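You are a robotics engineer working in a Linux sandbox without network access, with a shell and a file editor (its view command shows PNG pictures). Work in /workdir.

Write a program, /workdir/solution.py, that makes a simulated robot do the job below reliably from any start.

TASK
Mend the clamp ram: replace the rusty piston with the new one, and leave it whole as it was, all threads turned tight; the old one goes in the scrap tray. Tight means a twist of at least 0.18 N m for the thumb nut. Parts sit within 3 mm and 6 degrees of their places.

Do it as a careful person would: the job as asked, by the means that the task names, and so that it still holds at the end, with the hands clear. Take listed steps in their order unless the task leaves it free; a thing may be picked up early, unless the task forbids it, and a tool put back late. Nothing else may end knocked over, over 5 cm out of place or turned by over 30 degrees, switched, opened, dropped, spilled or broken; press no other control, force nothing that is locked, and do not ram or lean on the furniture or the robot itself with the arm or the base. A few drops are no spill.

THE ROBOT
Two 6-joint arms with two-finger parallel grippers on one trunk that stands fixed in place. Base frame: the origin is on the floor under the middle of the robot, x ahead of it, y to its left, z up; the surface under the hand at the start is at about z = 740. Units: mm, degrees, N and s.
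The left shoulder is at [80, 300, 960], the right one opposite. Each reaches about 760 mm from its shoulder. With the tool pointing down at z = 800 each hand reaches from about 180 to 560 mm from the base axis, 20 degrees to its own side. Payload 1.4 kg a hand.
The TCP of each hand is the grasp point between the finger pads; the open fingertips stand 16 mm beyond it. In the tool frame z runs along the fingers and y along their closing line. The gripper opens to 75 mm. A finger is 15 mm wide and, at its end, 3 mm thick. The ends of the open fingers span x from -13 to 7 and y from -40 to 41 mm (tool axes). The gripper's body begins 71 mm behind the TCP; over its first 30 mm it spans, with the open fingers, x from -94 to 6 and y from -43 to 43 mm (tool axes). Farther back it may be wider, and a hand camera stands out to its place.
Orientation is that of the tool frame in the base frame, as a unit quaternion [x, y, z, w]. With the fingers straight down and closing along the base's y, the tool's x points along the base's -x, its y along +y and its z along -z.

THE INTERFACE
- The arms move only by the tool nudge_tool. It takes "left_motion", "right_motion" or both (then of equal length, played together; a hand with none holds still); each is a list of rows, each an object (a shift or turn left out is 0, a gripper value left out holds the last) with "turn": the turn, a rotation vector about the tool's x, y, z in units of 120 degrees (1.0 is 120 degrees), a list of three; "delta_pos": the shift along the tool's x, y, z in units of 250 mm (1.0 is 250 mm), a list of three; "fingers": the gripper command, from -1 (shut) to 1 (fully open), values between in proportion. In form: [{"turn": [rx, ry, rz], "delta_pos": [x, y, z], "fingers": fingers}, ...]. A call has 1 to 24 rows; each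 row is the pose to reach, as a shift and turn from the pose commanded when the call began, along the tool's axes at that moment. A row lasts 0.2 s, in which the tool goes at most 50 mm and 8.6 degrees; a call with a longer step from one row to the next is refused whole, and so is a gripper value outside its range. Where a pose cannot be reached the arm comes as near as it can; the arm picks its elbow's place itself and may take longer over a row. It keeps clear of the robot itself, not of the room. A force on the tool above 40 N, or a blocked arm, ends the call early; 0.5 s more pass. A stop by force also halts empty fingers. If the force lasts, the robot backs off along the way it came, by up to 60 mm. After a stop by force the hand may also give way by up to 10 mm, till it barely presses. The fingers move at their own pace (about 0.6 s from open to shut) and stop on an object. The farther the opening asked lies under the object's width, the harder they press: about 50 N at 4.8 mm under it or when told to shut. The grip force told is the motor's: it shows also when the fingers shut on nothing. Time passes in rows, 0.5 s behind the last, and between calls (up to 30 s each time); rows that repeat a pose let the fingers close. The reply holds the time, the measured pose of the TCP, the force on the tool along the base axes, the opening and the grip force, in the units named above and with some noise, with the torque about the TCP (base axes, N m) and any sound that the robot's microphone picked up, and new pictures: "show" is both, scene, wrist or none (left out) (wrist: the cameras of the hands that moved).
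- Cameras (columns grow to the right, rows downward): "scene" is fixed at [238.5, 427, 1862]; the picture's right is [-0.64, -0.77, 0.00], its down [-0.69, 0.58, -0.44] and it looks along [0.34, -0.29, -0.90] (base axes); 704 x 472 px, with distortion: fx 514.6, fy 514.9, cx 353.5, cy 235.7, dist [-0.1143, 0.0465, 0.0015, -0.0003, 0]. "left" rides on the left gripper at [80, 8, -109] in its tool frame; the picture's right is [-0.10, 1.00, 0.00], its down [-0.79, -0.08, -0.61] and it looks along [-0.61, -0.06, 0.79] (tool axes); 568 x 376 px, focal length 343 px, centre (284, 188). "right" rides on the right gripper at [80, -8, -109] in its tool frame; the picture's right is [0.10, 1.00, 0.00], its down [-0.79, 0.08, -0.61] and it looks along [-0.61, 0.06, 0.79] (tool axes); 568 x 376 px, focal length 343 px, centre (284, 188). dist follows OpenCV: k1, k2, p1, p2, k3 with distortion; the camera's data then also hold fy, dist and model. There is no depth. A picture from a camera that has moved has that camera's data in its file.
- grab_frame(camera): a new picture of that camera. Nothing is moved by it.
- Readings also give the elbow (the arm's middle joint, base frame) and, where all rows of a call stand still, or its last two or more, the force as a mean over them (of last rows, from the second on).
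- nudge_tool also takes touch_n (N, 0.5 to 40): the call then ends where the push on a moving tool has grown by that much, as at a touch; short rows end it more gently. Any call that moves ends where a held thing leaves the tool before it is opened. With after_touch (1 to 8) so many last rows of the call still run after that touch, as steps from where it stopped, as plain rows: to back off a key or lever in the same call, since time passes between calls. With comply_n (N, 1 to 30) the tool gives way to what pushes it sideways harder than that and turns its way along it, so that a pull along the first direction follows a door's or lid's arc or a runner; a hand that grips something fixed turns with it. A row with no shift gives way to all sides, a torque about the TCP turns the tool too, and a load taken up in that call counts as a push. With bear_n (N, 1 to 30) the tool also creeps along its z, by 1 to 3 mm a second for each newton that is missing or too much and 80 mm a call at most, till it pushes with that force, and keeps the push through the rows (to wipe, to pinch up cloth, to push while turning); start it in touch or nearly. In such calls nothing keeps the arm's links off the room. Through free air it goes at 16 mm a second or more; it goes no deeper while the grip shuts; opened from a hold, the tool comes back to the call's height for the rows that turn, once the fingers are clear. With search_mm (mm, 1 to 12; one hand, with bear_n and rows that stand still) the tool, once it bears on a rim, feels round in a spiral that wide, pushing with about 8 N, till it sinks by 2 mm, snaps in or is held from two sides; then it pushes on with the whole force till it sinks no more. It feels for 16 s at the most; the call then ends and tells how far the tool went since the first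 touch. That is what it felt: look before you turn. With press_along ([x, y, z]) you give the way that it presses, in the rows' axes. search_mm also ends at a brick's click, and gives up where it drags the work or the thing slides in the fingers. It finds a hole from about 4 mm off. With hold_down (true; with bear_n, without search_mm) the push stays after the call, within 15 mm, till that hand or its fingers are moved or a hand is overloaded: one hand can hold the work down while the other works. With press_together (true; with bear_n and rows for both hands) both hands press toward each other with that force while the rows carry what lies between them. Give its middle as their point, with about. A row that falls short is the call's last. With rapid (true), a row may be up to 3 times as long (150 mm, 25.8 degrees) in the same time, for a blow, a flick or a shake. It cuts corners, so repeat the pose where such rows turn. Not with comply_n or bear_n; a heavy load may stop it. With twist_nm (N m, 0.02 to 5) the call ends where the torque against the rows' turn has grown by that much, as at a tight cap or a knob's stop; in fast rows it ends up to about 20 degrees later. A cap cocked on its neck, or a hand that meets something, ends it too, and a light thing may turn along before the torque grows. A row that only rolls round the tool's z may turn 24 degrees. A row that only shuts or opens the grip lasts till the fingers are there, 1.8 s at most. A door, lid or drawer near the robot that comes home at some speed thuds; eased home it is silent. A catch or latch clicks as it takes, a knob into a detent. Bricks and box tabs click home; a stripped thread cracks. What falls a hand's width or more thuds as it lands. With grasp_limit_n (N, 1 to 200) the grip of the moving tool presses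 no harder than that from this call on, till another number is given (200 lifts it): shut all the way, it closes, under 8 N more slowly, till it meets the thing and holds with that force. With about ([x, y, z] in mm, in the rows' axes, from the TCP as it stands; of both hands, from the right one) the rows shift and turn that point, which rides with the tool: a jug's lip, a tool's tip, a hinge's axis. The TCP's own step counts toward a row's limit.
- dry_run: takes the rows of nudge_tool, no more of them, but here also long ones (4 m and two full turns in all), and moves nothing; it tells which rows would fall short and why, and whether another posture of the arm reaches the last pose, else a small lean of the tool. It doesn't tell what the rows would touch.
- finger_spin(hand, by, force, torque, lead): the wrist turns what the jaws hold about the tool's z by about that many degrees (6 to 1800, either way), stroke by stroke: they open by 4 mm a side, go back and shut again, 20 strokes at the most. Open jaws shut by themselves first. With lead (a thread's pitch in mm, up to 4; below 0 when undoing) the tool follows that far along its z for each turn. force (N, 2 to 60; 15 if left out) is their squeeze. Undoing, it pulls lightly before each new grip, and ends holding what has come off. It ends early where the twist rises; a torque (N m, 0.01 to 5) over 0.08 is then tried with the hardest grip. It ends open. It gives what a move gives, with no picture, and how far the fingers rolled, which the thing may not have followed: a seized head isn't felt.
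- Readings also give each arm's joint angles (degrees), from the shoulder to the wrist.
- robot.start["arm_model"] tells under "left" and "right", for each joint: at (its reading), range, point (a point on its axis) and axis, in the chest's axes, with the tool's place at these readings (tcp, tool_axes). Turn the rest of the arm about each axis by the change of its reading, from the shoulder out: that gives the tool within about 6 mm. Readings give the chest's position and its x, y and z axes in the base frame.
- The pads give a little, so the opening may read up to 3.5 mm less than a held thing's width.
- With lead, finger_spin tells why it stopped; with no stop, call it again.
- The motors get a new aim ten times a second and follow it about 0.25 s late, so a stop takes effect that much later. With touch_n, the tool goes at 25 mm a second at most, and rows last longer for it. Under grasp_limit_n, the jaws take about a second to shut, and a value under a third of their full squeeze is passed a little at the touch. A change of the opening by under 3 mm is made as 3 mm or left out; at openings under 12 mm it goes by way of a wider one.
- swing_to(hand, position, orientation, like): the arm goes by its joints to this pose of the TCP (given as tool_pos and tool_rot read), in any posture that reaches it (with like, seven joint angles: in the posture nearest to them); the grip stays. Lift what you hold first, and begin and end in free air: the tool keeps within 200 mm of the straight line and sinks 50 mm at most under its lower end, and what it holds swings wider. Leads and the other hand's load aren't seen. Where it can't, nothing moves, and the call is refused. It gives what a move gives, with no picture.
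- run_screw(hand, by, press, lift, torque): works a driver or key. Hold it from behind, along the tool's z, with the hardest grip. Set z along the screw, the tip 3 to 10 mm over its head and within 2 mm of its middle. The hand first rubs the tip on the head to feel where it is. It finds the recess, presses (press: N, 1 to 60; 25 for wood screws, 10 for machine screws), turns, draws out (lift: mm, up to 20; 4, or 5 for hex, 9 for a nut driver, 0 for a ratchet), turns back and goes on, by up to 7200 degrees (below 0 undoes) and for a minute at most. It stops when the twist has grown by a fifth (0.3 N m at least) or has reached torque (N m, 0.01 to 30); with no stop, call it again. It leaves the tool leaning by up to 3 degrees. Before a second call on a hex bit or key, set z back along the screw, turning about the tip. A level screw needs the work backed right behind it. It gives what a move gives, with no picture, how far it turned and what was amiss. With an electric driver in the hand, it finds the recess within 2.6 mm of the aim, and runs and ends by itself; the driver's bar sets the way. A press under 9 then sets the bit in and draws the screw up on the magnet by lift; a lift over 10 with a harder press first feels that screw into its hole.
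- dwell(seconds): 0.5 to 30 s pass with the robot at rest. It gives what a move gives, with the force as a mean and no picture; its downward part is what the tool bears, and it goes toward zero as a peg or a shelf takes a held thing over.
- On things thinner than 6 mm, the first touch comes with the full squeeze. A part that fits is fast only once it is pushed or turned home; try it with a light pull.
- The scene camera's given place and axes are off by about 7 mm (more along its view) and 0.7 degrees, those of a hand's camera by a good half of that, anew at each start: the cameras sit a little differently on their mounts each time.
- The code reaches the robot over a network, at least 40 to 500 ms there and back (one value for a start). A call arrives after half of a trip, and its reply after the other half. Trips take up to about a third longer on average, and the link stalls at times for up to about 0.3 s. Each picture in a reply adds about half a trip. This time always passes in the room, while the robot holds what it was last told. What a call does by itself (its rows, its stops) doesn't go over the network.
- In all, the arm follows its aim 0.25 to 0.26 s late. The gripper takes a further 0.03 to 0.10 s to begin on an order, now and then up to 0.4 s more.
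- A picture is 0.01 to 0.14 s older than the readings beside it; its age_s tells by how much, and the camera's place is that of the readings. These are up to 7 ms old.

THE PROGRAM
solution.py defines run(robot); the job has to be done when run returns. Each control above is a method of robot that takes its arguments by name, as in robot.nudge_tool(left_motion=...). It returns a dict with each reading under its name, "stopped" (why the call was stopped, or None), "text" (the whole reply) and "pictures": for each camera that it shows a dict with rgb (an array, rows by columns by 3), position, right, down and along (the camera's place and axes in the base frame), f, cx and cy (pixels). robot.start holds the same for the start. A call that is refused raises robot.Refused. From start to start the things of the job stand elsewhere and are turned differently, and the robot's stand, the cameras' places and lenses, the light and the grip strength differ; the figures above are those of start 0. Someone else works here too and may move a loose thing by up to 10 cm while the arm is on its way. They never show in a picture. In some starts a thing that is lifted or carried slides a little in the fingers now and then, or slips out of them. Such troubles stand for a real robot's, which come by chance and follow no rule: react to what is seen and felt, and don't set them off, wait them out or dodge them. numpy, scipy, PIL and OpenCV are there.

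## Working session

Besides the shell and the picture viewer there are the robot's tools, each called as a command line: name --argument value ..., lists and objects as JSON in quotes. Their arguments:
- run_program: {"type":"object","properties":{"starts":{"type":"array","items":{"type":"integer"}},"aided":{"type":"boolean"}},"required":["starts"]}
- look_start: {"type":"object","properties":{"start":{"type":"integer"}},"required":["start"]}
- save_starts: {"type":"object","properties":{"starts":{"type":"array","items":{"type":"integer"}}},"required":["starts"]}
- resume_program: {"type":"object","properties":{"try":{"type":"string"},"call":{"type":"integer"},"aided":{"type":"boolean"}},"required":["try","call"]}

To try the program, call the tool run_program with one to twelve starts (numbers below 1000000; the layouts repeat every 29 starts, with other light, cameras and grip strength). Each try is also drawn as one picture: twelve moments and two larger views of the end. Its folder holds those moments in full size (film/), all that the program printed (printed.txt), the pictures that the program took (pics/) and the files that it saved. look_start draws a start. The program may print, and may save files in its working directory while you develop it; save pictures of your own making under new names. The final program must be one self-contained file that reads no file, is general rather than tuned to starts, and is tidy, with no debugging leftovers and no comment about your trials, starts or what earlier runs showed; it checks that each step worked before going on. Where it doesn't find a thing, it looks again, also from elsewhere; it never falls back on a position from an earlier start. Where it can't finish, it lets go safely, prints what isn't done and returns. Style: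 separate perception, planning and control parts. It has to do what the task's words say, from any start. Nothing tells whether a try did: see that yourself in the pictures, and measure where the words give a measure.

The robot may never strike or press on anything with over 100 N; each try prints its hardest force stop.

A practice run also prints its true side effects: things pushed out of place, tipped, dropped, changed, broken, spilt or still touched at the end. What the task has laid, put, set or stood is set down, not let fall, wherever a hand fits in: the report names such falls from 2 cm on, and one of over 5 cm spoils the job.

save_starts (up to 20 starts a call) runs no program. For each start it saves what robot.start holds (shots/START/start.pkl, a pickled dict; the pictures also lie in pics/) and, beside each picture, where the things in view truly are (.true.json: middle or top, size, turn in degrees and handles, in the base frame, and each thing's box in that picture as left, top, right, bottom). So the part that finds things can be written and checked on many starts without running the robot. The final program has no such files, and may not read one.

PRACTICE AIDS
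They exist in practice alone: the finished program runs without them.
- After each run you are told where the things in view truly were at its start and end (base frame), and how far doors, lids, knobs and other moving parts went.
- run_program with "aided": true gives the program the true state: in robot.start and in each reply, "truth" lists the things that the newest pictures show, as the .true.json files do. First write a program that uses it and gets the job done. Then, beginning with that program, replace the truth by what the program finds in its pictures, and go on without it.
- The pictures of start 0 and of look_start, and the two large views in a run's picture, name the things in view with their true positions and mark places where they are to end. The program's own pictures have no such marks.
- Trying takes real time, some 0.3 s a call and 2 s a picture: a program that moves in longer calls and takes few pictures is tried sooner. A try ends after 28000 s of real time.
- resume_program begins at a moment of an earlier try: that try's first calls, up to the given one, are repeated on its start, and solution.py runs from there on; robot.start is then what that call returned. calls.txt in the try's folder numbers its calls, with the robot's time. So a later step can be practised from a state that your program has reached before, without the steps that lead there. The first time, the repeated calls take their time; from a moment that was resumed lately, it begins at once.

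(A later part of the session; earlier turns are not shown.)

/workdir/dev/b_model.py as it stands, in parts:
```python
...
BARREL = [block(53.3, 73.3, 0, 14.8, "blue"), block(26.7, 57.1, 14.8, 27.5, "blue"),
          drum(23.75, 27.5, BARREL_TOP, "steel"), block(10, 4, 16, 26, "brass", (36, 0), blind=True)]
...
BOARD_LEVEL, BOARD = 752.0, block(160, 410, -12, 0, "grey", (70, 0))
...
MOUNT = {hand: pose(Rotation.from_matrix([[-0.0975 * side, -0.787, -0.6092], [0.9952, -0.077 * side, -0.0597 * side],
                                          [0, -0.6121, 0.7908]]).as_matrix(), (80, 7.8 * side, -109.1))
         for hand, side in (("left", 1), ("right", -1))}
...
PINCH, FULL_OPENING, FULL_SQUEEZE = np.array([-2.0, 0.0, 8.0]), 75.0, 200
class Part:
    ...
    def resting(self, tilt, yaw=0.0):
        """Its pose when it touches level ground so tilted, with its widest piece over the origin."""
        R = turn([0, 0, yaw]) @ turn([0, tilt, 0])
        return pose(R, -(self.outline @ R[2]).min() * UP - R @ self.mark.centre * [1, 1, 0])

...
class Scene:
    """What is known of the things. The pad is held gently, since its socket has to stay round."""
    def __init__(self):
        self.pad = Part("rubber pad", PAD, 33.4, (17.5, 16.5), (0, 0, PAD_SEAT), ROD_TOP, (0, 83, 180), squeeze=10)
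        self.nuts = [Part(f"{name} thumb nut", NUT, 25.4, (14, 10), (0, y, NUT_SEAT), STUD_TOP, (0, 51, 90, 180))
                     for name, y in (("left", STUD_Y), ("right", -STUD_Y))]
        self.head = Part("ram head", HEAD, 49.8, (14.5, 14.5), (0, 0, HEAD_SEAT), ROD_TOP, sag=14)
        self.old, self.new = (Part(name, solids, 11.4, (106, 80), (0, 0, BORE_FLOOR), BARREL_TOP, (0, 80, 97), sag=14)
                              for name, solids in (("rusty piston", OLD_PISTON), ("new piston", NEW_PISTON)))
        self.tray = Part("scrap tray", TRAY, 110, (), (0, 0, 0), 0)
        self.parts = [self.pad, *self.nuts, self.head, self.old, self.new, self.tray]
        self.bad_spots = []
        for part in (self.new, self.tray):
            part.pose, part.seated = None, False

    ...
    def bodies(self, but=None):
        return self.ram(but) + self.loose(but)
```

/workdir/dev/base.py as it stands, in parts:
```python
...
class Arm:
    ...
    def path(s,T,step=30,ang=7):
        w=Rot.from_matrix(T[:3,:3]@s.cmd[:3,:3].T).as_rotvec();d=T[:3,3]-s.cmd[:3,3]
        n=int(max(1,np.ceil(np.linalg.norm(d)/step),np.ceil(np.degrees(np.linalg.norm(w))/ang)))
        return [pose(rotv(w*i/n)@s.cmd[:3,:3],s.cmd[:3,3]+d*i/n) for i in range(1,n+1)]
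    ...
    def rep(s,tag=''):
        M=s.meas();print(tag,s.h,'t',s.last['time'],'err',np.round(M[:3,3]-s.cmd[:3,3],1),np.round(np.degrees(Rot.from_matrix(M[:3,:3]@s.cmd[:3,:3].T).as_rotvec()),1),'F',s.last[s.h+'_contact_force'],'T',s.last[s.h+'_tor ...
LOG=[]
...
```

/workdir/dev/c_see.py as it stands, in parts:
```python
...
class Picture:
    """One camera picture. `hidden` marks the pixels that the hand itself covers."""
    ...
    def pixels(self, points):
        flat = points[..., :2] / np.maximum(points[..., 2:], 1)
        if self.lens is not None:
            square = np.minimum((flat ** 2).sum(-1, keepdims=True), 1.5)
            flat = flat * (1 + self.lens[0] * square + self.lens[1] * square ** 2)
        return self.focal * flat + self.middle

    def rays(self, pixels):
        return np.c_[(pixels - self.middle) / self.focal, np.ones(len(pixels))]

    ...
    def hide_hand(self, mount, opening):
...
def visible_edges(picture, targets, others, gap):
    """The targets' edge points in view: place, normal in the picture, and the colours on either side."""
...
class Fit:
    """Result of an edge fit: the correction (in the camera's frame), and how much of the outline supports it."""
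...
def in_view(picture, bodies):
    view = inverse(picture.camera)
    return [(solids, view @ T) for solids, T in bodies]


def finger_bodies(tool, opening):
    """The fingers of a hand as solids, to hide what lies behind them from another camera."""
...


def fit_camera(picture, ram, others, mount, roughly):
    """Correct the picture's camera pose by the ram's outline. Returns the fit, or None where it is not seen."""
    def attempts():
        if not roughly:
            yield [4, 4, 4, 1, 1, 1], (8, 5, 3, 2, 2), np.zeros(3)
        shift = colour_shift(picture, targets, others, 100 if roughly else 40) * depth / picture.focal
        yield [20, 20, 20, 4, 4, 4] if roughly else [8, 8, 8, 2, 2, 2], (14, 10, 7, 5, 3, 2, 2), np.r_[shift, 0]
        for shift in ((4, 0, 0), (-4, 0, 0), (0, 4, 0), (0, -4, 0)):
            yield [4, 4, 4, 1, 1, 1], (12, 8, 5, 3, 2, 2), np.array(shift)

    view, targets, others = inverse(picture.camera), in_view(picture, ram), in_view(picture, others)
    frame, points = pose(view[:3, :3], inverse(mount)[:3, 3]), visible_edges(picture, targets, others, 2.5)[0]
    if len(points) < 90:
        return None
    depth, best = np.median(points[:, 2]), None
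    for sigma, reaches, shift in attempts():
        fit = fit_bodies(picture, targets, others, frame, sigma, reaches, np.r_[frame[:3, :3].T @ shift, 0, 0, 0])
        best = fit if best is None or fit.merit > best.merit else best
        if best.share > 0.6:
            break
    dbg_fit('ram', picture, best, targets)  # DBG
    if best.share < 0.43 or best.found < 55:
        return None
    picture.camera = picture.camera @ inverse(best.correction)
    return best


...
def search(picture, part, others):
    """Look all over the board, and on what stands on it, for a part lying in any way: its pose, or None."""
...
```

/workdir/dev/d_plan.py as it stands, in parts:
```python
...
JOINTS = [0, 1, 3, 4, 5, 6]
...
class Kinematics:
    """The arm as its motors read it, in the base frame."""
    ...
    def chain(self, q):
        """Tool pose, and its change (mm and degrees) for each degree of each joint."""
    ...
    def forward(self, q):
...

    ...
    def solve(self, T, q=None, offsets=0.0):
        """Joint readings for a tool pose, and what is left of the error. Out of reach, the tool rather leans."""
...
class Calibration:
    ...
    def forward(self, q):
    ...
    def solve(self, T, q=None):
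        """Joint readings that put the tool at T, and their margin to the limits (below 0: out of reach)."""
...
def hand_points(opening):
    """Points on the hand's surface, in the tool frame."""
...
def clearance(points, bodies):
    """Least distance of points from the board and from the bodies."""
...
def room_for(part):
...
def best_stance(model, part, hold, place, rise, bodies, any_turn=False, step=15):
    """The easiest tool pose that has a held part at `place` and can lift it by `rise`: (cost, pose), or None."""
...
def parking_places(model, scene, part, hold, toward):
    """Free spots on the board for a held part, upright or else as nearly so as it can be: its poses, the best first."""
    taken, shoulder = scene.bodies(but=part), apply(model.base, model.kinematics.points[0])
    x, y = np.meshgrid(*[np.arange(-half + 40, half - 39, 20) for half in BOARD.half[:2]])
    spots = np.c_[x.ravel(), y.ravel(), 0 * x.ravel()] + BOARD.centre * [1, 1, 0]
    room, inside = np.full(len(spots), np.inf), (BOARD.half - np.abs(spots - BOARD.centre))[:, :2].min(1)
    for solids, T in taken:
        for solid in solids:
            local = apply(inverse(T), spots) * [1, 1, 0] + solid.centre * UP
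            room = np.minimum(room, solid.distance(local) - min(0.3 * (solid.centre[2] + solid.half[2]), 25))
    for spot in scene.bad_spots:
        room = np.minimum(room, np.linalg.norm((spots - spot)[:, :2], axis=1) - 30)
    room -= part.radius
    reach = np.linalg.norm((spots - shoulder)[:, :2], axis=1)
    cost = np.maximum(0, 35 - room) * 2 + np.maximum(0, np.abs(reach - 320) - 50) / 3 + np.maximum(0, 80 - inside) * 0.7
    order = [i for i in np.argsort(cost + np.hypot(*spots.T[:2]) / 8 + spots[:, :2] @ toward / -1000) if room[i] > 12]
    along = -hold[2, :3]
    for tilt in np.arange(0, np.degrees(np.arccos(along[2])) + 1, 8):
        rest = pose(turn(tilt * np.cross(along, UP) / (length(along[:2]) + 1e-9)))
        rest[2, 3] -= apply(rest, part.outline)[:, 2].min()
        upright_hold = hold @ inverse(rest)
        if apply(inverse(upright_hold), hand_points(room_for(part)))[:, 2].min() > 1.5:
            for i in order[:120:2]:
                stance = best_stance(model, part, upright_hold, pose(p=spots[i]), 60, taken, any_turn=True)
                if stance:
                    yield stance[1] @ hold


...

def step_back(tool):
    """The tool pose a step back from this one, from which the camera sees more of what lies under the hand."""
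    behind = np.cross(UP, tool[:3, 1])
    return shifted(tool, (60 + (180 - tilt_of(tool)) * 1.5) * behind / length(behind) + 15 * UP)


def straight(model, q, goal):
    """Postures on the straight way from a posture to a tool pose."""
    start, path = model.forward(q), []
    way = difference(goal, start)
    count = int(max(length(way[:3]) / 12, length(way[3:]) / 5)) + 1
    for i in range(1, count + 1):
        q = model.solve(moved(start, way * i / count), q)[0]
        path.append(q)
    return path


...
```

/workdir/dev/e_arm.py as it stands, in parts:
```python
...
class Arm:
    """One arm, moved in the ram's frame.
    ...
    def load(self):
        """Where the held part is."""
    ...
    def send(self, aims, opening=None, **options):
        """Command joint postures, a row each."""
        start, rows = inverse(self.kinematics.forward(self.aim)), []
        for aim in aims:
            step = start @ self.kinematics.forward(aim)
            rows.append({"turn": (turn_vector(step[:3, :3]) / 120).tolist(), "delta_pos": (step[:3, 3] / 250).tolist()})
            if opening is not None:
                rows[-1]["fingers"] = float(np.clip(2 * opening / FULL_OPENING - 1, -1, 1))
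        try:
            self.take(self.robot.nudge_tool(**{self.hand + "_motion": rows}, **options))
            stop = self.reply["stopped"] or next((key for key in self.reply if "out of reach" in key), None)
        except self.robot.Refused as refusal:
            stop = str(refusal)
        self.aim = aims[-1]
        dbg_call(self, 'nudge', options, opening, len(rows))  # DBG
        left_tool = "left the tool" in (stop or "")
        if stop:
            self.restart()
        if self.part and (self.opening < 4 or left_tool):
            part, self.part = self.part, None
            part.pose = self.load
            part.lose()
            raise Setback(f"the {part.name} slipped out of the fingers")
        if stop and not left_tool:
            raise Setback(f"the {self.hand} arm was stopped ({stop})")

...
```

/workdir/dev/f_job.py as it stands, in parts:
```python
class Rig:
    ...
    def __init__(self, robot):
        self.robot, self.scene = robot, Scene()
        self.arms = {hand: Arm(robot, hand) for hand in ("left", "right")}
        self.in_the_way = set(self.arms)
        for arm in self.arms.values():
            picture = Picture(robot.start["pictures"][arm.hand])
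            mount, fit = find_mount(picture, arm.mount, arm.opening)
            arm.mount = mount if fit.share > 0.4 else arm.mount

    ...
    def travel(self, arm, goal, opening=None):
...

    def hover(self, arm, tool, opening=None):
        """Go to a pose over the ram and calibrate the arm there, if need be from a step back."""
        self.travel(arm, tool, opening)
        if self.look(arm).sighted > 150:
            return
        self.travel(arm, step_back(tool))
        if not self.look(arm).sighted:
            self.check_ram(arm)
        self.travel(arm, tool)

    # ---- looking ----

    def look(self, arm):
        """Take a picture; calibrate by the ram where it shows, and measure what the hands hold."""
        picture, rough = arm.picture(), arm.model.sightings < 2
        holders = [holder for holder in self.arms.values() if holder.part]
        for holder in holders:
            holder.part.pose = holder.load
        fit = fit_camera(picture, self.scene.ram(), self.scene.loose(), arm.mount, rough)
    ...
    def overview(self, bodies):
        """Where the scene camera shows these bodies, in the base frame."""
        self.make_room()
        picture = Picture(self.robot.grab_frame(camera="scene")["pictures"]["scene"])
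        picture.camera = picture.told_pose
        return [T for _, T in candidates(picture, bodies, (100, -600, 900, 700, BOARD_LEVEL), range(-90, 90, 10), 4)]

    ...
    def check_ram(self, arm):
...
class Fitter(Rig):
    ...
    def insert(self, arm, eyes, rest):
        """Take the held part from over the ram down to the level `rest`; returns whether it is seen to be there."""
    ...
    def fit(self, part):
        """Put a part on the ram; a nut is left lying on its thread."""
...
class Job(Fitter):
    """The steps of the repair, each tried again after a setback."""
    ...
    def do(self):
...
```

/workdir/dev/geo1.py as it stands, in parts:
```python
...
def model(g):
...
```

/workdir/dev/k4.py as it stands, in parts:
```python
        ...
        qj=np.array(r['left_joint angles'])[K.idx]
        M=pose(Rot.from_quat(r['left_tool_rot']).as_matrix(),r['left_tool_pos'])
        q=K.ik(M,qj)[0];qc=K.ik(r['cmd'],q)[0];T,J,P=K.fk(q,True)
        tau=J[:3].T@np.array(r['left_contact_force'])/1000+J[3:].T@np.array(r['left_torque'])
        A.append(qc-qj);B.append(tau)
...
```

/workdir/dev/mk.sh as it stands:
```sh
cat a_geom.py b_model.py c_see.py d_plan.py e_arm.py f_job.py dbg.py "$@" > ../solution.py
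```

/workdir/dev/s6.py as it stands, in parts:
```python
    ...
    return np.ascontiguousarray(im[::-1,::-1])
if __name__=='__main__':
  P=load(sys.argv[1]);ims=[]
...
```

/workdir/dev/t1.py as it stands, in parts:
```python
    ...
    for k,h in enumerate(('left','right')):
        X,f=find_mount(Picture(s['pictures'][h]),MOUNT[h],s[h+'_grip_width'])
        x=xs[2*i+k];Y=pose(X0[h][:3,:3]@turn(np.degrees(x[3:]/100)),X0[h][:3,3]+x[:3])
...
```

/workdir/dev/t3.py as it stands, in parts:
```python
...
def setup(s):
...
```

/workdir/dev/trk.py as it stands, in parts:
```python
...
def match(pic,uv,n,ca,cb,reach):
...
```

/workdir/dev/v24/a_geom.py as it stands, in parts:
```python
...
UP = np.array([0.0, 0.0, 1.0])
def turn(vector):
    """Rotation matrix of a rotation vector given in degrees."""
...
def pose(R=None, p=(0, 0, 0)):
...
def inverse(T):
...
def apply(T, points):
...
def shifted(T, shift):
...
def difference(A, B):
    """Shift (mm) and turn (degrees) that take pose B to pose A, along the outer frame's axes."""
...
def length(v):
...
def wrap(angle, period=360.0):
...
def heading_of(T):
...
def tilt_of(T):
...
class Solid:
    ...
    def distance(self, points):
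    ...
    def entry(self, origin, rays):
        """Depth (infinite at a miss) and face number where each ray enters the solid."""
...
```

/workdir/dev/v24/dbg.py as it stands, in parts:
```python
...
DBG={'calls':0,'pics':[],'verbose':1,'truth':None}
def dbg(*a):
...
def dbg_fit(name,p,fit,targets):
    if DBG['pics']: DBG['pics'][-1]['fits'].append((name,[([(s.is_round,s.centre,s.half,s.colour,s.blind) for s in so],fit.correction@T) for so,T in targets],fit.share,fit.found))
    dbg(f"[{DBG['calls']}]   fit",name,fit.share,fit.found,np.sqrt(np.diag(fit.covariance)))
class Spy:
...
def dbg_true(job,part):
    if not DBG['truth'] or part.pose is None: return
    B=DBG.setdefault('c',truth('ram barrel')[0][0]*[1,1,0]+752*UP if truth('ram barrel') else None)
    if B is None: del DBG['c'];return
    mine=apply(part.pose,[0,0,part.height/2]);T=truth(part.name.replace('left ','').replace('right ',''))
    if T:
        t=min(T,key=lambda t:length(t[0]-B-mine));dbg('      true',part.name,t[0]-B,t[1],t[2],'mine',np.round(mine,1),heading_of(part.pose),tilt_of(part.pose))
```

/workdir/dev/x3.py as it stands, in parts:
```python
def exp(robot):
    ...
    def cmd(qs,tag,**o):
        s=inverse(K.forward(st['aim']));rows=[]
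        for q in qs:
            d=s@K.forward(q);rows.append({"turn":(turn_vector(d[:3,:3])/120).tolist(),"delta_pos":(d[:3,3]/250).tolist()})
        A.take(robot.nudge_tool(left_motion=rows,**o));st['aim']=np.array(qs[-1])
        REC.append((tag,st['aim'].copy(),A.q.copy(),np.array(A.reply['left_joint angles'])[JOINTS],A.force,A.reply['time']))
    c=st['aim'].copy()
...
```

```bash
cd /workdir/dev; cat > mock.py <<'E'
# mock.py layout seed slips moves [only-part] : offline stand-in for the robot
import os
os.environ['OMP_NUM_THREADS']=os.environ['OPENBLAS_NUM_THREADS']='1'
import sys,pickle,json,glob,time,traceback
src=''.join(open(f).read() for f in 'a_geom.py b_model.py c_see.py d_plan.py e_arm.py f_job.py dbg.py'.split())
open('/tmp/mocksrc.py','w').write(src) if not os.path.exists('/tmp/mocksrc.py') or open('/tmp/mocksrc.py').read()!=src else 0
exec(compile(src,'/tmp/mocksrc.py','exec'))
cv2.setNumThreads(1)
COL=dict(blue=(75,105,160),steel=(185,185,192),brass=(200,160,60),dark=(45,43,42),hole=(25,25,25),red=(215,50,45),rust=(140,75,45),yellow=(235,190,60),grey=(135,135,138),table=(215,185,140))
class Mock:
    class Refused(Exception): pass
    def __init__(s,lay,seed,slips,moves,only):
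        s.rng=rng=np.random.default_rng(seed*100+lay);s.start=st=pickle.load(open(f'../shots/{lay}/start.pkl','rb'))
        T={t['name']:np.array(t.get('centre',t.get('top'))) for f in glob.glob(f'../shots/{lay}/pics/*.true.json') for t in json.load(open(f))['things']}
        s.c=c=T['ram barrel']*[1,1,0]+752*UP;s.W=pose(p=-c);H=('left','right')
        s.kin={h:Kinematics(st,h) for h in H}
        for k in s.kin.values(): k.low,k.high=k.stops
        s.off={h:rng.normal(0,[1,1,1,1.7,1.7,1.7]) for h in H};s.cmd={h:s.kin[h].rest.copy() for h in H};s.q=dict(s.cmd)
        s.w={h:75. for h in H};s.held={h:None for h in H};s.tz={h:0 for h in H};s.t=0
        s.S=S=Scene();S.tray.pose=pose(turn([0,0,90]),(50,-300,0));S.new.pose=pose(p=(T.get('new piston',c+[100,200,0])-c)*[1,1,0])
        for p in S.parts: p.thread=0. if p in S.nuts else None;p.ax=p.seat[:2,3] if p.seated else None
        s.slips,s.moves,s.only=slips,moves,only;s.notes={}
    def note(s,*a):
        print('@@',*a);s.notes.setdefault(' '.join(map(str,a[:3])),DBG['calls'])
    def tool(s,h,q=None): return s.W@s.kin[h].forward((s.q[h] if q is None else q)+s.off[h])
    def reply(s,stopped=None,**k):
        r=dict(stopped=stopped,text='',time=round(s.t,1),**k)
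        for h in s.q:
            T=s.kin[h].forward(s.q[h]);r.update({h+'_tool_pos':T[:3,3],h+'_tool_rot':Rotation.from_matrix(T[:3,:3]).as_quat(),h+'_joint angles':np.insert(s.q[h],2,0),h+'_grip_width':s.w[h],h+'_grip_force':40 if s.held[h] or s.w[h]<1 else 0,h+'_contact_force':np.zeros(3),h+'_torque':np.array([0,0,s.tz[h]])})
        r['truth']=[dict(name='ram barrel',centre=s.c+63*UP,yaw=0,tilt=0)]+[dict(name=p.name.replace('left ','').replace('right ',''),centre=apply(p.pose,[0,0,p.height/2])+s.c,yaw=round(heading_of(p.pose)),tilt=round(tilt_of(p.pose))) for p in s.S.parts]
        return r
    def land(s,p,xy,tilts,spread):
        for i in range(500):
            g=shifted(p.resting(s.rng.choice(tilts),s.rng.uniform(0,360)),np.r_[xy+s.rng.normal(0,spread+i/5,2),0]);o=apply(g,p.outline)
            if clearance(o+[0,0,0],s.S.bodies(but=p))>-0.01 and clearance(o+3*UP,s.S.bodies(but=p))>2.9 and (np.abs(o[:,:2]-BOARD.centre[:2])<BOARD.half[:2]).all(): break
        p.pose=g;p.seated=False;p.ax=None
    def let_go(s,h,slip=False):
        p=s.held[h][0];s.held[h]=None;s.tz[h]=0
        if p.ax is not None:
            p.pose=pose(turn([0,0,0 if p is s.S.head else heading_of(p.pose)]),np.r_[p.ax,p.seat[2,3]+(max(p.thread,0) if p.thread is not None else 0)]);p.seated=True;return
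        low=apply(p.pose,p.outline)[:,2].min()
        if low>6 and not slip: s.note('FALL',p.name,'',round(low))
        if low>25 or tilt_of(p.pose)>17: s.land(p,p.pose[:2,3],p.tilts if low>25 else p.tilts[1:2] or (0,),10+low/5)
        else: p.pose=pose(turn([0,0,heading_of(p.pose)]),p.pose[:3,3]*[1,1,0]+UP*4*(length(p.pose[:2,3]-s.S.tray.pose[:2,3])<45))
        if slip: print('@@ slip',p.name,round(low),'->',p.pose[:3,3],round(tilt_of(p.pose)))
    def place(s,h,cmd):
        s.cmd[h]=q=cmd;T=s.tool(h,q);shift=np.zeros(3)
        if s.held[h]:
            p,hold=s.held[h];L=T@hold;lev=L[2,3]-p.seat[2,3];sup=4*(length(L[:2,3]-s.S.tray.pose[:2,3])<45)+L[2,3]-apply(L,p.outline)[:,2].min()
            if p.ax is None and lev<p.guided:
                for ax in ([n.seat[:2,3] for n in s.S.nuts] if p in s.S.nuts else [p.seat[:2,3]]):
                    d=length(L[:2,3]-ax)
                    if d<2.2 and p.pose[2,3]-p.seat[2,3]>p.guided-0.5: p.ax=ax
                    elif d<p.radius: sup=p.seat[2,3]+p.guided
            if p.ax is not None:
                sup=p.seat[2,3]
                if p is s.S.head and abs(wrap(heading_of(L),180))>2.5 and p.pose[2,3]>sup+30.5: sup+=31
                if p.thread is not None:
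                    p.thread=min(6,p.thread+wrap(heading_of(L)-heading_of(p.pose))/360*(p.pose[2,3]<sup+7));sup+=max(p.thread,0);s.tz[h]=max(0,-p.thread*360*0.015)
                    if p.thread<5.9: shift[2]=sup-L[2,3]
                shift[:2]=p.ax-L[:2,3]
                if lev+shift[2]>p.guided+0.5: p.ax=None;shift[:2]=0
            shift[2]=max(shift[2],sup-L[2,3]) if shift[2]>=0 else shift[2]
            if length(shift)>0.01: q=s.kin[h].solve(inverse(s.W)@shifted(T,shift),q,s.off[h])[0]
        s.q[h]=q;T=s.tool(h);mine=s.held[h] and s.held[h][0]
        if mine: mine.pose=T@s.held[h][1]
        pts=apply(T,hand_points(round(s.w[h])))
        if pts[:,2].min()<175:
            if pts[:,2].min()<-1: s.note('HIT',h,'board',round(pts[:,2].min(),1))
            for nm,b in [('barrel',(BARREL,np.eye(4)))]+[(p.name,p.body) for p in s.S.parts if p is not mine]:
                d=clearance(pts+[0,0,1000],[]) and min(so.distance(apply(inverse(b[1]),pts)).min() for so in b[0]) if cdist([b[1][:2,3]],pts[:,:2]).min()<110 else 9
                if d<-1: s.note('HIT',h,nm,round(d,1))
        if mine and mine.ax is None and mine.pose[2,3]<300:
            o=apply(mine.pose,mine.outline);d=clearance(o,s.S.bodies(but=mine))
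            if d<-2.5: s.note('LOADHIT',h,mine.name,round(d,1))
        o='left' if h=='right' else 'right'
        if length(s.tool(o)[:3,3]-T[:3,3])<450:
            d=cdist(pts[::3],apply(s.tool(o),hand_points(75))[::3]).min()
            if d<25: s.note('HANDS','','',round(d))
    def fingers(s,h,w):
        if s.held[h]:
            if w>s.w[h]+2: s.let_go(h);s.w[h]=w
            return
        if w<s.w[h]:
            T=s.tool(h);ys=np.arange(-s.w[h]/2,s.w[h]/2,0.25);best=None
            for p in s.S.parts[:-1]:
                for dx,dz in((0,0),(0,4),(0,7),(3,0),(-4,0),(0,-4)):
                    pts=apply(inverse(p.pose)@T,PINCH+[dx,0,dz]+np.outer(ys,[0,1,0]));ins=ys[np.min([so.distance(pts) for so in p.solids],0)<0]
                    if len(ins) and (best is None or np.ptp(ins)>best[0]): best=np.ptp(ins),p,(ins[0]+ins[-1])/2
            if best and best[0]>w:
                _,p,y=best;hold=inverse(T)@p.pose;hold[1,3]-=y;s.held[h]=p,hold;s.w[h]=best[0]-0.4;p.seated=False
                if abs(y)>3: s.note('OFFGRIP',h,p.name,round(y,1))
                s.slipat=s.rng.integers(1,7) if s.slips and (not s.only or s.only in p.name) and s.rng.random()<(0.2 if not s.only else 0.6) else -1
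                return
        s.w[h]=w
    def nudge_tool(s,left_motion=None,right_motion=None,rapid=False,grasp_limit_n=None):
        h='left' if left_motion else 'right';rows=left_motion or right_motion;k=s.kin[h];T0=last=k.forward(s.cmd[h]);assert len(rows)<=24
        goals=[T0@pose(turn(np.array(r['turn'])*120),np.array(r['delta_pos'])*250) for r in rows]
        for g in goals:
            d=difference(g,last);last=g
            if length(d[:3])>50*(1+2*rapid) or length(d[3:])>8.6*(1+2*rapid): s.note('REFUSED',h,'',d);raise s.Refused('step too long')
        s.t+=0.9+0.2*len(rows)
        if s.moves and len(rows)>8 and not any(s.held.values()) and not rapid and s.tool(h)[2,3]>140 and s.rng.random()<0.04:
            p=s.rng.choice([p for p in s.S.parts if not p.seated and p.upright and length(p.pose[:2,3]-s.S.tray.pose[:2,3])>60] or [None])
            if p: s.land(p,p.pose[:2,3],(0,),45);s.moves-=1;print('@@ moved',p.name,p.pose[:3,3])
        slip=-1
        if s.held[h] and not rapid and len(rows)>4 and not (s.held[h][0].ax is not None and s.held[h][0].thread is not None):
            s.slipat-=1
            if s.slipat==0: slip=s.rng.integers(len(rows));s.slips-=1
        for i,(r,g) in enumerate(zip(rows,goals)):
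            if 'fingers' in r and i==1: s.fingers(h,(r['fingers']+1)*37.5)
            q,e=k.solve(g,s.cmd[h])
            if e>0.5: s.note('SHORT',h,'',round(e,1))
            s.place(h,q)
            if i==slip: s.let_go(h,True);s.w[h]=0;return s.reply('the held thing left the tool')
        return s.reply()
    def swing_to(s,hand,position,orientation,like):
        s.place(hand,np.array(like)[JOINTS]);return s.reply()
    def grab_frame(s,camera):
        if camera=='scene': return dict(pictures=s.start['pictures'])
        h=camera;C=s.kin[h].forward(s.q[h])@MOUNT[h];V=inverse(s.tool(h)@MOUNT[h]);f=343.
        d=dict(position=C[:3,3],right=C[:3,0],down=C[:3,1],along=C[:3,2],f=f,cx=284,cy=188,rgb=np.zeros((376,568,3),np.uint8));pic=Picture(d)
        u,v=np.meshgrid(np.arange(568.),np.arange(376.));R=pic.rays(np.c_[u.ravel(),v.ravel()]).reshape(376,568,3)
        im=np.zeros((376,568,3),np.float32)+COL['table'];Z=np.full((376,568),np.inf);o='left' if h=='right' else 'right'
        for solids,T in [([BOARD],np.eye(4))]+s.S.bodies()+finger_bodies(s.tool(o),s.w[o]):
            T=V@T;org=inverse(T)[:3,3]
            for so in solids:
                cs=apply(T,so.centre+so.half*np.array(list(itertools.product((-1,1),repeat=3))))
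                if cs[:,2].max()<5: continue
                px=pic.pixels(cs);a,b=(np.clip(px.min(0)-1,0,600).astype(int),np.clip(px.max(0)+2,0,600).astype(int)) if cs[:,2].min()>5 else((0,0),(568,376))
                sl=np.s_[a[1]:b[1],a[0]:b[0]];r=R[sl]
                if not r.size: continue
                lr=r.reshape(-1,3)@T[:3,:3];z,fc=so.entry(org,lr);z=z.reshape(r.shape[:2]);m=z<Z[sl];Z[sl][m]=z[m]
                im[sl][m]=np.array(COL[so.colour])*(np.array([.62,.62 if so.is_round else .8,1])[fc.reshape(z.shape)[m]])[:,None]
        pic.hide_hand(MOUNT[h],s.w[h]);im[cv2.erode(pic.hidden,np.ones((7,7)))>0]=COL['dark']
        d['rgb']=np.uint8(np.clip(cv2.GaussianBlur(im,(0,0),.6)+s.rng.normal(0,1.5,im.shape),0,255));s.t+=0.5
        if os.environ.get('PICS'): cv2.imwrite(f"/tmp/mp/{DBG['calls']+1}.png",d['rgb'][::-1,::-1,::-1])
        return dict(pictures={h:d})
def find_mount(picture,mount,opening): return mount,Fit(None,1,1,None)
def dbg_checkpoint(*a): pass
def dbg_fit(name,p,fit,targets): dbg(f"[{DBG['calls']}]   fit",name,fit.share,fit.found) if name=='ram' else 0
def dbg_picture(*a): pass
if __name__=='__main__':
    lay,seed,slips,moves=map(int,sys.argv[1:5]);M=Mock(lay,seed,slips,moves,sys.argv[5] if len(sys.argv)>5 else '');t=time.time();R=Spy(M)
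    try: Job(R).do()
    except Exception: traceback.print_exc(file=sys.stdout);M.note('CRASH','','')
    S=M.S;ok=all(p.seated and abs(p.level)<1 for p in (S.pad,S.head,S.new,*S.nuts)) and all(n.thread<-.03 for n in S.nuts) and length(S.old.pose[:2,3]-S.tray.pose[:2,3])<60
    print('RESULT',sys.argv[1:],M.c[:2],'OK' if ok else 'FAIL','sim',round(M.t),'cpu',round(time.time()-t),M.notes)
E
mkdir -p /tmp/m /tmp/mp; PICS=1 timeout 560 python3 mock.py 3 0 0 0 > /tmp/m/3.txt 2>&1; grep -a "DONE\|Setback\|RESULT\|@@\|Error\|File" /tmp/m/3.txt | head -50
```

```text
DONE find the ram 45.9 27.9
DONE find the scrap tray 50.5 56.0
DONE find the new piston 64.3 59.4
DONE take off the rubber pad 94.5 59.4
DONE take off the left thumb nut 217.5 59.4
@@ HIT left ram head -2.4
@@ HIT left rusty piston -1.3
@@ HIT left ram head -2.4
@@ HIT left rusty piston -1.3
Setback: there is no room for the right thumb nut
Setback: there is no room for the right thumb nut
Setback: there is no room for the right thumb nut
Setback: there is no room for the right thumb nut
Setback: there is no room for the right thumb nut
Setback: there is no room for the right thumb nut
Setback: there is no room for the right thumb nut
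Setback: there is no room for the right thumb nut
Setback: there is no room for the right thumb nut
Setback: there is no room for the right thumb nut
Setback: there is no room for the right thumb nut
Setback: there is no room for the right thumb nut
Setback: there is no room for the right thumb nut
Setback: there is no room for the right thumb nut
RESULT ['3', '0', '0', '0'] [435. 110.] FAIL sim 328 cpu 30 {'HIT left ram head': 107, 'HIT left rusty piston': 107}
```

```bash
cd /workdir/dev; grep -a -n "DONE take off the left" /tmp/m/3.txt; awk '/DONE take off the left/{f=1} f' /tmp/m/3.txt | grep -av "sag\|settle" | sed -n '1,12p;36,80p' | cut -c1-190
```

```text
229:DONE take off the left thumb nut 217.5 59.4
DONE take off the left thumb nut 217.5 59.4
[103] 222.7 l nudge 19  39.4 p [ -5.5 -44.1 153.7] F [0. 0. 0.] Tz 0.0 w 39.4 0  
[104]   fit ram 0.94 259
   sight left [ 0.09 -0.03 -0.04  0.01 -0.03  0.01]
[105] 225.1 l nudge 5   p [ -2.6 -41.  130.8] F [0. 0. 0.] Tz 0.0 w 39.4 0  
[106]   fit ram 0.95 306
   sight left [ 0.01  0.08  0.02 -0.03  0.04  0.02]
[107] 226.7 l nudge 1   p [ -3.8 -45.5 138.8] F [0. 0. 0.] Tz 0.0 w 39.4 0  
@@ HIT left ram head -2.4
@@ HIT left rusty piston -1.3
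[108] 227.8 l nudge 1   p [ -3.5 -40.3 125.4] F [0. 0. 0.] Tz 0.0 w 39.4 0  
[109] 228.9 l nudge 1   p [ -3.9 -45.5 138.5] F [0. 0. 0.] Tz 0.0 w 39.4 0  
[131] 304.5 l nudge 13 {'rapid': True} 36.4 p [  3.2 -42.3 137.7] F [0. 0. 0.] Tz 0.0 w 36.4 0  
[132] 308.2 l nudge 14 {'rapid': True} 0 p [ -0.6 -48.9 138. ] F [0. 0. 0.] Tz 0.0 w 24.85 40  
[133] 311.7 l nudge 13 {'rapid': True} 36.4 p [  3.2 -42.3 137.9] F [0. 0. 0.] Tz 0.0 w 36.4 0  
PICK right thumb nut left -75.0 8.0 tilt 0.0
[134] 315.4 l nudge 14  47.4 p [ -1.3 -43.8 172.3] F [0. 0. 0.] Tz 0.0 w 47.4 0  
[135]   fit ram 0.92 168
   sight left [ 0.09 -0.08  0.15 -0.01  0.02  0.03]
[136] 318.2 l nudge 7   p [ -0.6 -39.7 131.4] F [0. 0. 0.] Tz 0.0 w 47.4 0  
[137]   fit ram 0.92 189
   sight left [ 0.02  0.09 -0.05  0.02 -0.01 -0.05]
[138] 319.8 l nudge 1   p [ -1.2 -44.2 145. ] F [0. 0. 0.] Tz 0.0 w 47.4 0  
[139] 320.9 l nudge 1   p [ -0.3 -39.4 131.8] F [0. 0. 0.] Tz 0.0 w 47.4 0  
[140] 322.0 l nudge 1   p [ -1.4 -44.6 145. ] F [0. 0. 0.] Tz 0.0 w 47.4 0  
[141] 323.1 l nudge 1   p [ -0.3 -39.4 131.8] F [0. 0. 0.] Tz 0.0 w 47.4 0  
[142] 324.4 l nudge 2  0 p [ -1.3 -39.7 131.9] F [0. 0. 0.] Tz 0.0 w 24.6 40  
[143] 326.3 l nudge 5   p [  0.4 -40.  154.4] F [0. 0. 0.] Tz 0.0 w 24.6 40  
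   lift lag [ 0.82 -0.54  8.55 -0.49 -0.75  0.  ] drift [ 1.94 -0.47 22.52 -0.5  -0.76  0.01]
[144] 327.6 l nudge 2   p [ -2.5 -40.1 153.3] F [0. 0. 0.] Tz 0.0 w 24.6 40  
   lift lag [-0.71 -0.88  1.24  0.05  0.09 -0.02] drift [-1.3  -0.24 21.51  0.44  0.68 -0.03]
[145]   fit ram 0.89 140
   sight left [-0.04 -0.02  0.06  0.02  0.06  0.03]
   hold change True [-0.   -0.05 -0.    0.01 -0.04 -0.01]
      true right thumb nut [ -1.25 -45.32 147.19] -95 1 mine [ -1.3 -45.4 147.1] -165.06 0.81
Setback: there is no room for the right thumb nut
[146] 328.1 l restart 0   p [ -2.7 -41.1 156.1] F [0. 0. 0.] Tz 0.0 w 24.6 40  
Setback: there is no room for the right thumb nut
[147] 328.1 l restart 0   p [ -2.8 -41.5 156.6] F [0. 0. 0.] Tz 0.0 w 24.6 40  
Setback: there is no room for the right thumb nut
[148] 328.1 l restart 0   p [ -2.9 -41.7 156.8] F [0. 0. 0.] Tz 0.0 w 24.6 40  
Setback: there is no room for the right thumb nut
[149] 328.1 l restart 0   p [ -3.  -41.8 157. ] F [0. 0. 0.] Tz 0.0 w 24.6 40  
Setback: there is no room for the right thumb nut
[150] 328.1 l restart 0   p [ -3.  -41.9 157. ] F [0. 0. 0.] Tz 0.0 w 24.6 40  
Setback: there is no room for the right thumb nut
[151] 328.1 l restart 0   p [ -3.  -41.9 157.1] F [0. 0. 0.] Tz 0.0 w 24.6 40  
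Setback: there is no room for the right thumb nut
[152] 328.1 l restart 0   p [ -3.  -41.9 157.1] F [0. 0. 0.] Tz 0.0 w 24.6 40  
Setback: there is no room for the right thumb nut
[153] 328.1 l restart 0   p [ -3.  -41.9 157.1] F [0. 0. 0.] Tz 0.0 w 24.6 40  
[154] 328.1 l restart 0   p [ -3.  -41.9 157.1] F [0. 0. 0.] Tz 0.0 w 24.6 40  
Setback: there is no room for the right thumb nut
[155] 328.1 l restart 0   p [ -3.  -41.9 157.1] F [0. 0. 0.] Tz 0.0 w 24.6 40  
[156] 328.1 l restart 0   p [ -3.  -41.9 157.1] F [0. 0. 0.] Tz 0.0 w 24.6 40  
Setback: there is no room for the right thumb nut
[157] 328.1 l restart 0   p [ -3.  -41.9 157.1] F [0. 0. 0.] Tz 0.0 w 24.6 40  
```

```bash
cd /workdir/dev; cat > t12.py <<'E'
import sys,re,glob,numpy as np
for f in sorted(glob.glob(f'../runs/{sys.argv[1]}_*/printed.txt')):
    seqs=[];cur=[]
    for l in open(f):
        if 'settle' in l: cur.append(np.array(re.search(r'\[(.*)\]',l).group(1).split(),float))
        elif re.match(r'\[\d+\] \S+ . nudge',l) or 'sag' in l: 
            n=l.split()[4] if 'nudge' in l else '1'
            if cur and n not in '123' : seqs.append(cur);cur=[]
        elif cur: seqs.append(cur);cur=[]
    print(f,len(seqs),np.bincount([len(s) for s in seqs]))
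    print('   ',[[round(float(np.linalg.norm(m[:3])),1) for m in s] for s in seqs if len(s)>3][:9])
E
python3 t12.py 024; python3 t12.py 022
```

```text
../runs/024_start29/printed.txt 29 [ 0 16  6  5  1  1]
    [[4.4, 4.7, 7.7, 3.1], [2.7, 2.5, 2.5, 2.7, 2.7]]
../runs/024_start34/printed.txt 27 [ 0 12 10  4  1]
    [[4.2, 3.7, 2.6, 2.0]]
../runs/024_start38/printed.txt 100 [ 0 29 26 20  9  4  5  7]
    [[3.5, 2.5, 2.3, 1.8], [5.4, 2.3, 3.6, 0.5], [3.0, 2.8, 2.6, 2.3, 3.7, 0.4], [2.6, 2.8, 1.7, 1.5, 1.2, 0.4], [3.9, 3.3, 3.7, 4.0, 3.8, 1.3, 2.2], [5.3, 4.9, 1.5, 2.3, 1.9, 1.0], [6.0, 2.3, 1.6, 1.4, 1.3], [3.4, 2.6, 2.1, 0.2], [4.3, 2.6, 1.5, 0.8]]
../runs/024_start42/printed.txt 29 [ 0 14 10  4  1]
    [[4.4, 2.8, 2.7, 1.9]]
../runs/022_start0/printed.txt 30 [ 0 14 10  3  2  1]
    [[2.7, 4.6, 3.2, 2.2], [2.7, 2.8, 2.9, 2.2], [2.3, 3.4, 3.3, 3.6, 2.5]]
../runs/022_start1/printed.txt 74 [ 0 32 29  8  2  1  1  1]
    [[4.9, 1.1, 0.9, 0.7, 1.1], [3.9, 1.3, 1.0, 0.8], [5.0, 2.4, 1.4, 1.5, 1.5, 0.7], [5.8, 1.4, 0.8, 0.8, 0.8, 0.9, 1.0], [3.7, 1.1, 1.8, 0.7]]
../runs/022_start12/printed.txt 74 [ 0 31 23 12  4  3  0  1]
    [[2.0, 3.7, 2.7, 1.2], [1.7, 4.0, 2.3, 1.2], [3.6, 2.8, 2.1, 1.5, 0.7], [4.0, 3.2, 3.1, 2.7, 0.9], [3.2, 2.4, 2.4, 1.5], [4.5, 1.6, 1.7, 1.2, 0.7], [5.3, 2.9, 2.5, 2.8, 1.1, 1.0, 0.7], [1.9, 1.6, 2.7, 1.9]]
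../runs/022_start17/printed.txt 77 [ 0 24 28 15  1  3  3  3]
    [[3.6, 1.8, 3.6, 2.1, 1.6, 1.4, 1.1], [3.5, 2.5, 2.6, 1.6, 2.3, 1.1, 0.3], [2.9, 1.4, 1.5, 1.1, 1.9, 0.6], [8.2, 4.4, 4.0, 2.8, 0.6], [5.2, 4.3, 2.7, 1.8, 1.5, 0.7], [3.3, 2.8, 5.2, 2.6, 1.3], [3.9, 3.3, 3.1, 1.5, 2.7, 2.0, 1.8], [1.6, 2.9, 2.4, 1.9, 1.5], [4.5, 4.0, 1.2, 1.0]]
../runs/022_start24/printed.txt 31 [ 0 12 11  5  0  3]
    [[5.4, 5.4, 3.4, 3.2, 2.0], [13.8, 2.6, 2.3, 2.2, 0.4], [3.0, 2.6, 2.1, 1.1, 1.6]]
../runs/022_start7/printed.txt 34 [ 0 15 13  2  1  3]
    [[4.8, 2.6, 2.4, 2.0], [2.6, 1.5, 1.5, 0.9, 0.5], [2.2, 3.8, 3.6, 1.1, 0.9], [4.6, 2.0, 4.2, 1.2, 0.9]]
```

```bash
cd /workdir/dev; python3 - <<'E'
def sub(f,a,b):
    s=open(f).read();assert s.count(a)==1,(f,a);open(f,'w').write(s.replace(a,b))
sub('mock.py',"        s.cmd[h]=q=cmd;T=s.tool(h,q);shift=np.zeros(3)\n","        s.cmd[h]=cmd;cmd=cmd+(s.sagq[h] if s.held[h] and s.held[h][0].sag else 0);q=s.free[h]=np.clip(s.free[h],cmd-s.drag[h],cmd+s.drag[h]);T=s.tool(h,q);shift=np.zeros(3)\n")
sub('mock.py',"s.q=dict(s.cmd)\n","s.q=dict(s.cmd);s.free=dict(s.cmd);s.drag={h:Arm.DRAG*rng.uniform(.85,1.15,6) for h in H};s.sagq={h:np.array([0,.4,0,.4,.3,0]) for h in H}\n")
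sub('d_plan.py','''        upright_hold = hold @ inverse(rest)
        if apply(inverse(upright_hold), hand_points(room_for(part)))[:, 2].min() > 1.5:
            for i in order[:120:2]:
                stance = best_stance(model, part, upright_hold, pose(p=spots[i]), 60, taken, any_turn=True)
''','''        upright_hold = hold @ inverse(rest)
        overhang = max(0, 2 - apply(inverse(upright_hold), hand_points(room_for(part)))[:, 2].min())
        if overhang < 8:
            for i in order[:120:2]:
                stance = best_stance(model, part, upright_hold, pose(p=spots[i] + overhang * UP), 60, taken, True)
''')
E
python3 - <<'E'
import os;os.chdir('/workdir/dev')
import sys;sys.argv=['x']
exec(open('t3.py').read())
c,M,S=setup(3);k=M['left'].kinematics
print(k.chain(k.rest)[1][:3].round(1))
E
cat > mk_m.sh <<'E'
# mk_m.sh "lay seed slips moves" ... : run mocks two at a time
printf '%s\n' "$@" | xargs -P2 -I{} sh -c 'f=/tmp/m/$(echo {} | tr " " _).txt; timeout 900 python3 mock.py {} > $f 2>&1; (grep -a "^Setback\|^@@ slip\|^@@ moved\|Error" $f | uniq -c | cut -c4-110 | head -${N:-12}; grep -a RESULT $f) > $f.s; cat $f.s'
E
sh mk_m.sh "3 0 0 0" "17 0 0 0"
```

```text
[[-0. -1. -5. -4.  0. -0.]
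 [-6.  0.  0.  0.  3. -1.]
 [-0. -6. -3.  1.  0. -0.]]
   7 Setback: the ram was not found
RESULT ['3', '0', '0', '0'] [435. 110.] FAIL sim 1227 cpu 216 {'HIT left board': 91}
   7 Setback: the ram was not found
RESULT ['17', '0', '0', '0'] [485. 160.] FAIL sim 1222 cpu 244 {'HIT left board': 47}
```

```bash
cd /workdir/dev; grep -av "sag\|settle" /tmp/m/3_0_0_0.txt | head -40 | cut -c1-190
```

```text
[1] 0 l restart 0   p [393.2 299.6 136. ] F [0. 0. 0.] Tz 0.0 w 75.0 0  
[2] 0 r restart 0   p [ 394.1 -299.9  132. ] F [0. 0. 0.] Tz 0.0 w 75.0 0  
[3] 2.5 r nudge 8   p [ 310.1 -369.9  258. ] F [0. 0. 0.] Tz 0.0 w 75.0 0  
[4] 5.0 l nudge 8   p [310.3 370.1 258.1] F [0. 0. 0.] Tz 0.0 w 75.0 0  
ram [440. 112. 752.] 0.0
[6] 8.7 r nudge 14   p [-100.5 -108.6  223.4] F [0. 0. 0.] Tz 0.0 w 75.0 0  
[7]   fit ram 0.91 764
   sight right [  1.76 -22.97   2.56  -3.62   2.72  -1.47]
[8] 11.7 r nudge 8   p [ -23.5 -114.4  197.8] F [0. 0. 0.] Tz 0.0 w 75.0 0  
[9]   fit ram 0.87 466
   sight right [ 1.44 -1.61  1.01  0.18 -0.   -0.14]
[10] 16.9 r nudge 19   p [-132.5   29.7  175.6] F [0. 0. 0.] Tz 0.0 w 75.0 0  
[11]   fit ram 0.9 805
   sight right [-0.79 -1.81  2.14  0.09 -0.1   0.07]
[12] 22.5 r nudge 21   p [  -2.4 -132.9  210.7] F [0. 0. 0.] Tz 0.0 w 75.0 0  
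[13]   fit ram 0.85 507
   sight right [ 0.19 -0.17  0.57  0.05 -0.01  0.  ]
[14] 27.9 r nudge 20   p [-129.8 -484.4  262.1] F [0. 0. 0.] Tz 0.0 w 75.0 0  
[15] 30.6 l nudge 9   p [-108.7   53.4  247. ] F [0. 0. 0.] Tz 0.0 w 75.0 0  
[16]   fit ram 0.95 674
   sight left [ -0.43 -10.5   10.75  -2.02  -2.47  -2.58]
[17] 33.6 l nudge 8   p [-95.   -5.3 216.3] F [0. 0. 0.] Tz 0.0 w 75.0 0  
[18]   fit ram 0.92 648
   sight left [ 0.52  0.55  1.36 -0.03 -0.04 -0.02]
[19] 38.6 l nudge 18   p [ -5.8  94.9 216.4] F [0. 0. 0.] Tz 0.0 w 75.0 0  
[20]   fit ram 0.84 484
   sight left [0.71 1.39 0.5  0.03 0.   0.07]
[21] 44.8 l nudge 24   p [-95.6 -89.2 210.6] F [0. 0. 0.] Tz 0.0 w 75.0 0  
[22] 45.9 l nudge 1   p [-95.  -91.  210.6] F [0. 0. 0.] Tz 0.0 w 75.0 0  
[23]   fit ram 0.93 808
   sight left [-1.01  0.67  0.64 -0.12  0.01 -0.04]
DONE find the ram 45.9 27.9
[24] 50.5 l nudge 16   p [-125.2  252.9  258.5] F [0. 0. 0.] Tz 0.0 w 75.0 0  
[26] 53.2 r nudge 9   p [ -43.5 -312.   202.7] F [0. 0. 0.] Tz 0.0 w 75.0 0  
[27]   fit ram 0.88 392
   sight right [ 1.1   1.44 -0.19 -0.21  0.09 -0.  ]
cand 1.0 [  59. -292.    0.]
   option 0 0 [  50.11 -300.09   -0.11] 90.01 0.81 240 0.99
[28] 56.0 r nudge 7   p [ -38.6 -284.3  185.1] F [0. 0. 0.] Tz 0.0 w 75.0 0  
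[29]   fit ram 0.98 95
```

```bash
cd /workdir/dev; grep -a "DONE" /tmp/m/3_0_0_0.txt; grep -av "sag\|settle" /tmp/m/3_0_0_0.txt | grep -a -m1 -B45 "^ram .*" -m2 | tail -48 | cut -c1-170
```

```text
DONE find the ram 45.9 27.9
DONE find the scrap tray 50.5 56.0
DONE find the new piston 64.3 59.4
DONE take off the rubber pad 91.1 59.4
DONE take off the left thumb nut 209.9 59.4
DONE take off the right thumb nut 327.0 59.4
DONE take off the ram head 362.7 59.4
DONE put the rusty piston in the scrap tray 366.7 415.0
DONE fit the new piston 469.3 442.4
ram [440. 112. 752.] 0.0
--
[212] 463.2 l nudge 2   p [ -2.7   1.1 143.2] F [0. 0. 0.] Tz 0.0 w 11.1 40  
[213]   fit ram 0.93 456
   sight left [-0.1   0.17 -0.   -0.02  0.01  0.03]
   hold change True [-0.47  0.19  0.11  0.05  0.01 -0.05]
      true new piston [ 0.33 -0.37 94.  ] -30 0 mine [ 0.  -0.2 94.1] -120.17 0.53
[214]   fit ram 0.78 317
   sight right [ 0.03  0.01  0.04 -0.    0.01  0.01]
   hold change False None
      true new piston [ 0.33 -0.37 94.  ] -30 0 mine [ 0.  -0.2 94.1] -120.17 0.53
   INSERTED [-0.39  0.21  0.15 -0.16  0.63]
[215] 465.5 l nudge 2   p [ -2.8   1.3 143.2] F [0. 0. 0.] Tz 0.0 w 11.1 40  
[216] 466.8 l nudge 2  33.4 p [ -2.9   2.2 140.8] F [0. 0. 0.] Tz 0.0 w 33.4 0  
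[217] 469.3 l nudge 8   p [ -1.    1.1 205.2] F [0. 0. 0.] Tz 0.0 w 33.4 0  
[218]   fit ram 0.8 365
   sight right [-0.07 -0.01  0.28 -0.03 -0.02  0.  ]
   LEVEL new piston 0
      true new piston [ 0.  0. 94.] -30 0 mine [ 0.  0. 94.] 0.0 0.0
DONE fit the new piston 469.3 442.4
[219] 474.7 r nudge 20   p [-126.3 -484.2  258.9] F [0. 0. 0.] Tz 0.0 w 33.4 0  
PICK ram head left 15.14 8.0 tilt 0.0
[220] 478.0 l nudge 12   p [ 33.7 307.5 167.5] F [0. 0. 0.] Tz 0.0 w 33.4 0  
      true ram head [105.26 329.1   10.41] 105 0 mine [105.6 328.9  10. ] 105.11 0.0
[222] 481.2 l nudge 9  71.8 p [102.8 328.3  53.8] F [0. 0. 0.] Tz 0.0 w 71.8 0  
      true ram head [105.26 329.1   10.41] 105 0 mine [105.3 329.   10.3] 105.16 0.0
[224] 483.8 l nudge 6   p [102.4 328.3  22.4] F [0. 0. 0.] Tz 0.0 w 71.8 0  
      true ram head [105.26 329.1   10.41] 105 0 mine [105.2 329.   10.4] 105.16 0.0
[226] 485.6 l nudge 2  0 p [100.9 328.8  22.6] F [0. 0. 0.] Tz 0.0 w 49.35 40  
[227] 487.9 l nudge 7   p [ 99.6 328.4  47. ] F [0. 0. 0.] Tz 0.0 w 49.35 40  
   lift lag [-2.84  0.09 -3.45  0.07  0.83  0.04] drift [-1.48 -0.43 24.51 -0.1   0.36 -0.  ]
   hold change True [ 0.02 -0.07  0.01 -0.11 -0.06  0.01]
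      true ram head [102.25 329.23  35.08] 105 1 mine [102.3 329.1  35. ] 105.21 0.75
[229] 494.1 l nudge 24   p [  3.3   7.7 199.7] F [0. 0. 0.] Tz 0.0 w 49.35 40  
[230] 495.2 l nudge 1   p [ -0.5   3.3 200. ] F [0. 0. 0.] Tz 0.0 w 49.35 40  
   hold change True [-0.01 -0.01 -0.01  0.    0.02  0.01]
      true ram head [ -0.56   0.21 187.97] 0 0 mine [ -0.6   0.4 187.9] 0.01 0.28
[232] 497.6 l nudge 5   p [ -0.   74.8 215.2] F [0. 0. 0.] Tz 0.0 w 49.35 40  
   hold change True [ 0.01  0.02  0.02  0.   -0.02 -0.  ]
      true ram head [  0.   71.7 203.1] 0 0 mine [ -0.   71.6 203.1] -0.05 0.02
[234] 501.6 l nudge 13   p [-108.1   54.7  246.9] F [0. 0. 0.] Tz 0.0 w 49.35 40  
   hold change True [ 0.01 -0.01 -0.02 -0.01  0.   -0.01]
      true ram head [-105.2    53.37  234.86] 63 2 mine [-105.2   53.3  235. ] 63.08 1.87
[236] 504.8 l nudge 9   p [-119.6  -17.1  246.9] F [0. 0. 0.] Tz 0.0 w 49.35 40  
   hold change True [-0.01  0.    0.01 -0.01  0.01 -0.  ]
      true ram head [-116.29  -16.65  234.96] 98 2 mine [-116.2  -16.8  235. ] 98.12 2.02
[238] 509.0 l nudge 14   p [-123.5  253.3  317.7] F [0. 0. 0.] Tz 0.0 w 49.35 40  
ram [752. 292. 752.] -70.0
```

```bash
cd /workdir/dev; cat > ed.py <<'E'
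def sub(f,a,b):
    s=open(f).read();assert s.count(a)==1,(f,s.count(a),a);open(f,'w').write(s.replace(a,b))
def rep(f,a,b,new):
    s=open(f).read();assert s.count(a)==1,(f,s.count(a),a);i=s.index(a);j=s.index(b,i) if b else len(s);open(f,'w').write(s[:i]+new+s[j:])
E
python3 - <<'E'
from ed import *
rep('d_plan.py','def step_back','def straight','''def side_steps(model, tool):
    """Shifts that the hand can make from a pose, a little upward and without turning."""
    shifts = [turn([0, 0, bearing]) @ [size, 0, 15] for size in (60, 110, 160) for bearing in range(0, 360, 30)]
    return [shift for shift in shifts if model.solve(shifted(tool, shift))[1] > 1]


''')
sub('c_see.py','''def fit_camera(''','''def prospect(picture, shift, ram, carried):
    """How many points of the ram's outline the camera would see after a shift, past what its hand carries."""
    targets = in_view(picture, [(solids, shifted(T, -shift)) for solids, T in ram])
    return len(visible_edges(picture, targets, in_view(picture, carried), 2.5)[0])


def fit_camera(''')
rep('f_job.py','    def hover(self','    # ---- looking','''    def hover(self, arm, tool, opening=None):
        """Go to a pose over the ram and calibrate the arm there, or nearby where the ram is hidden from there."""
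        self.travel(arm, tool, opening)
        picture = self.look(arm)
        if picture.sighted > 150:
            return
        ram, carried = self.scene.ram(), [arm.part.body] if arm.part else []
        shift = max(side_steps(arm.model, tool), default=15 * UP,
                    key=lambda shift: min(prospect(picture, shift, ram, carried), 350) - length(shift))
        self.travel(arm, shifted(tool, shift))
        if not self.look(arm).sighted and not picture.sighted and not arm.part:
            self.check_ram(arm)
        self.travel(arm, tool)

''')
sub('f_job.py','(100, -600, 900, 700, BOARD_LEVEL)','(150, -600, 660, 600, BOARD_LEVEL)')
E
sh mk_m.sh "3 0 0 0" "17 0 0 0"
```

```text
RESULT ['3', '0', '0', '0'] [435. 110.] OK sim 941 cpu 99 {'HIT left board': 91}
RESULT ['17', '0', '0', '0'] [485. 160.] OK sim 955 cpu 111 {'HIT left board': 47}
```

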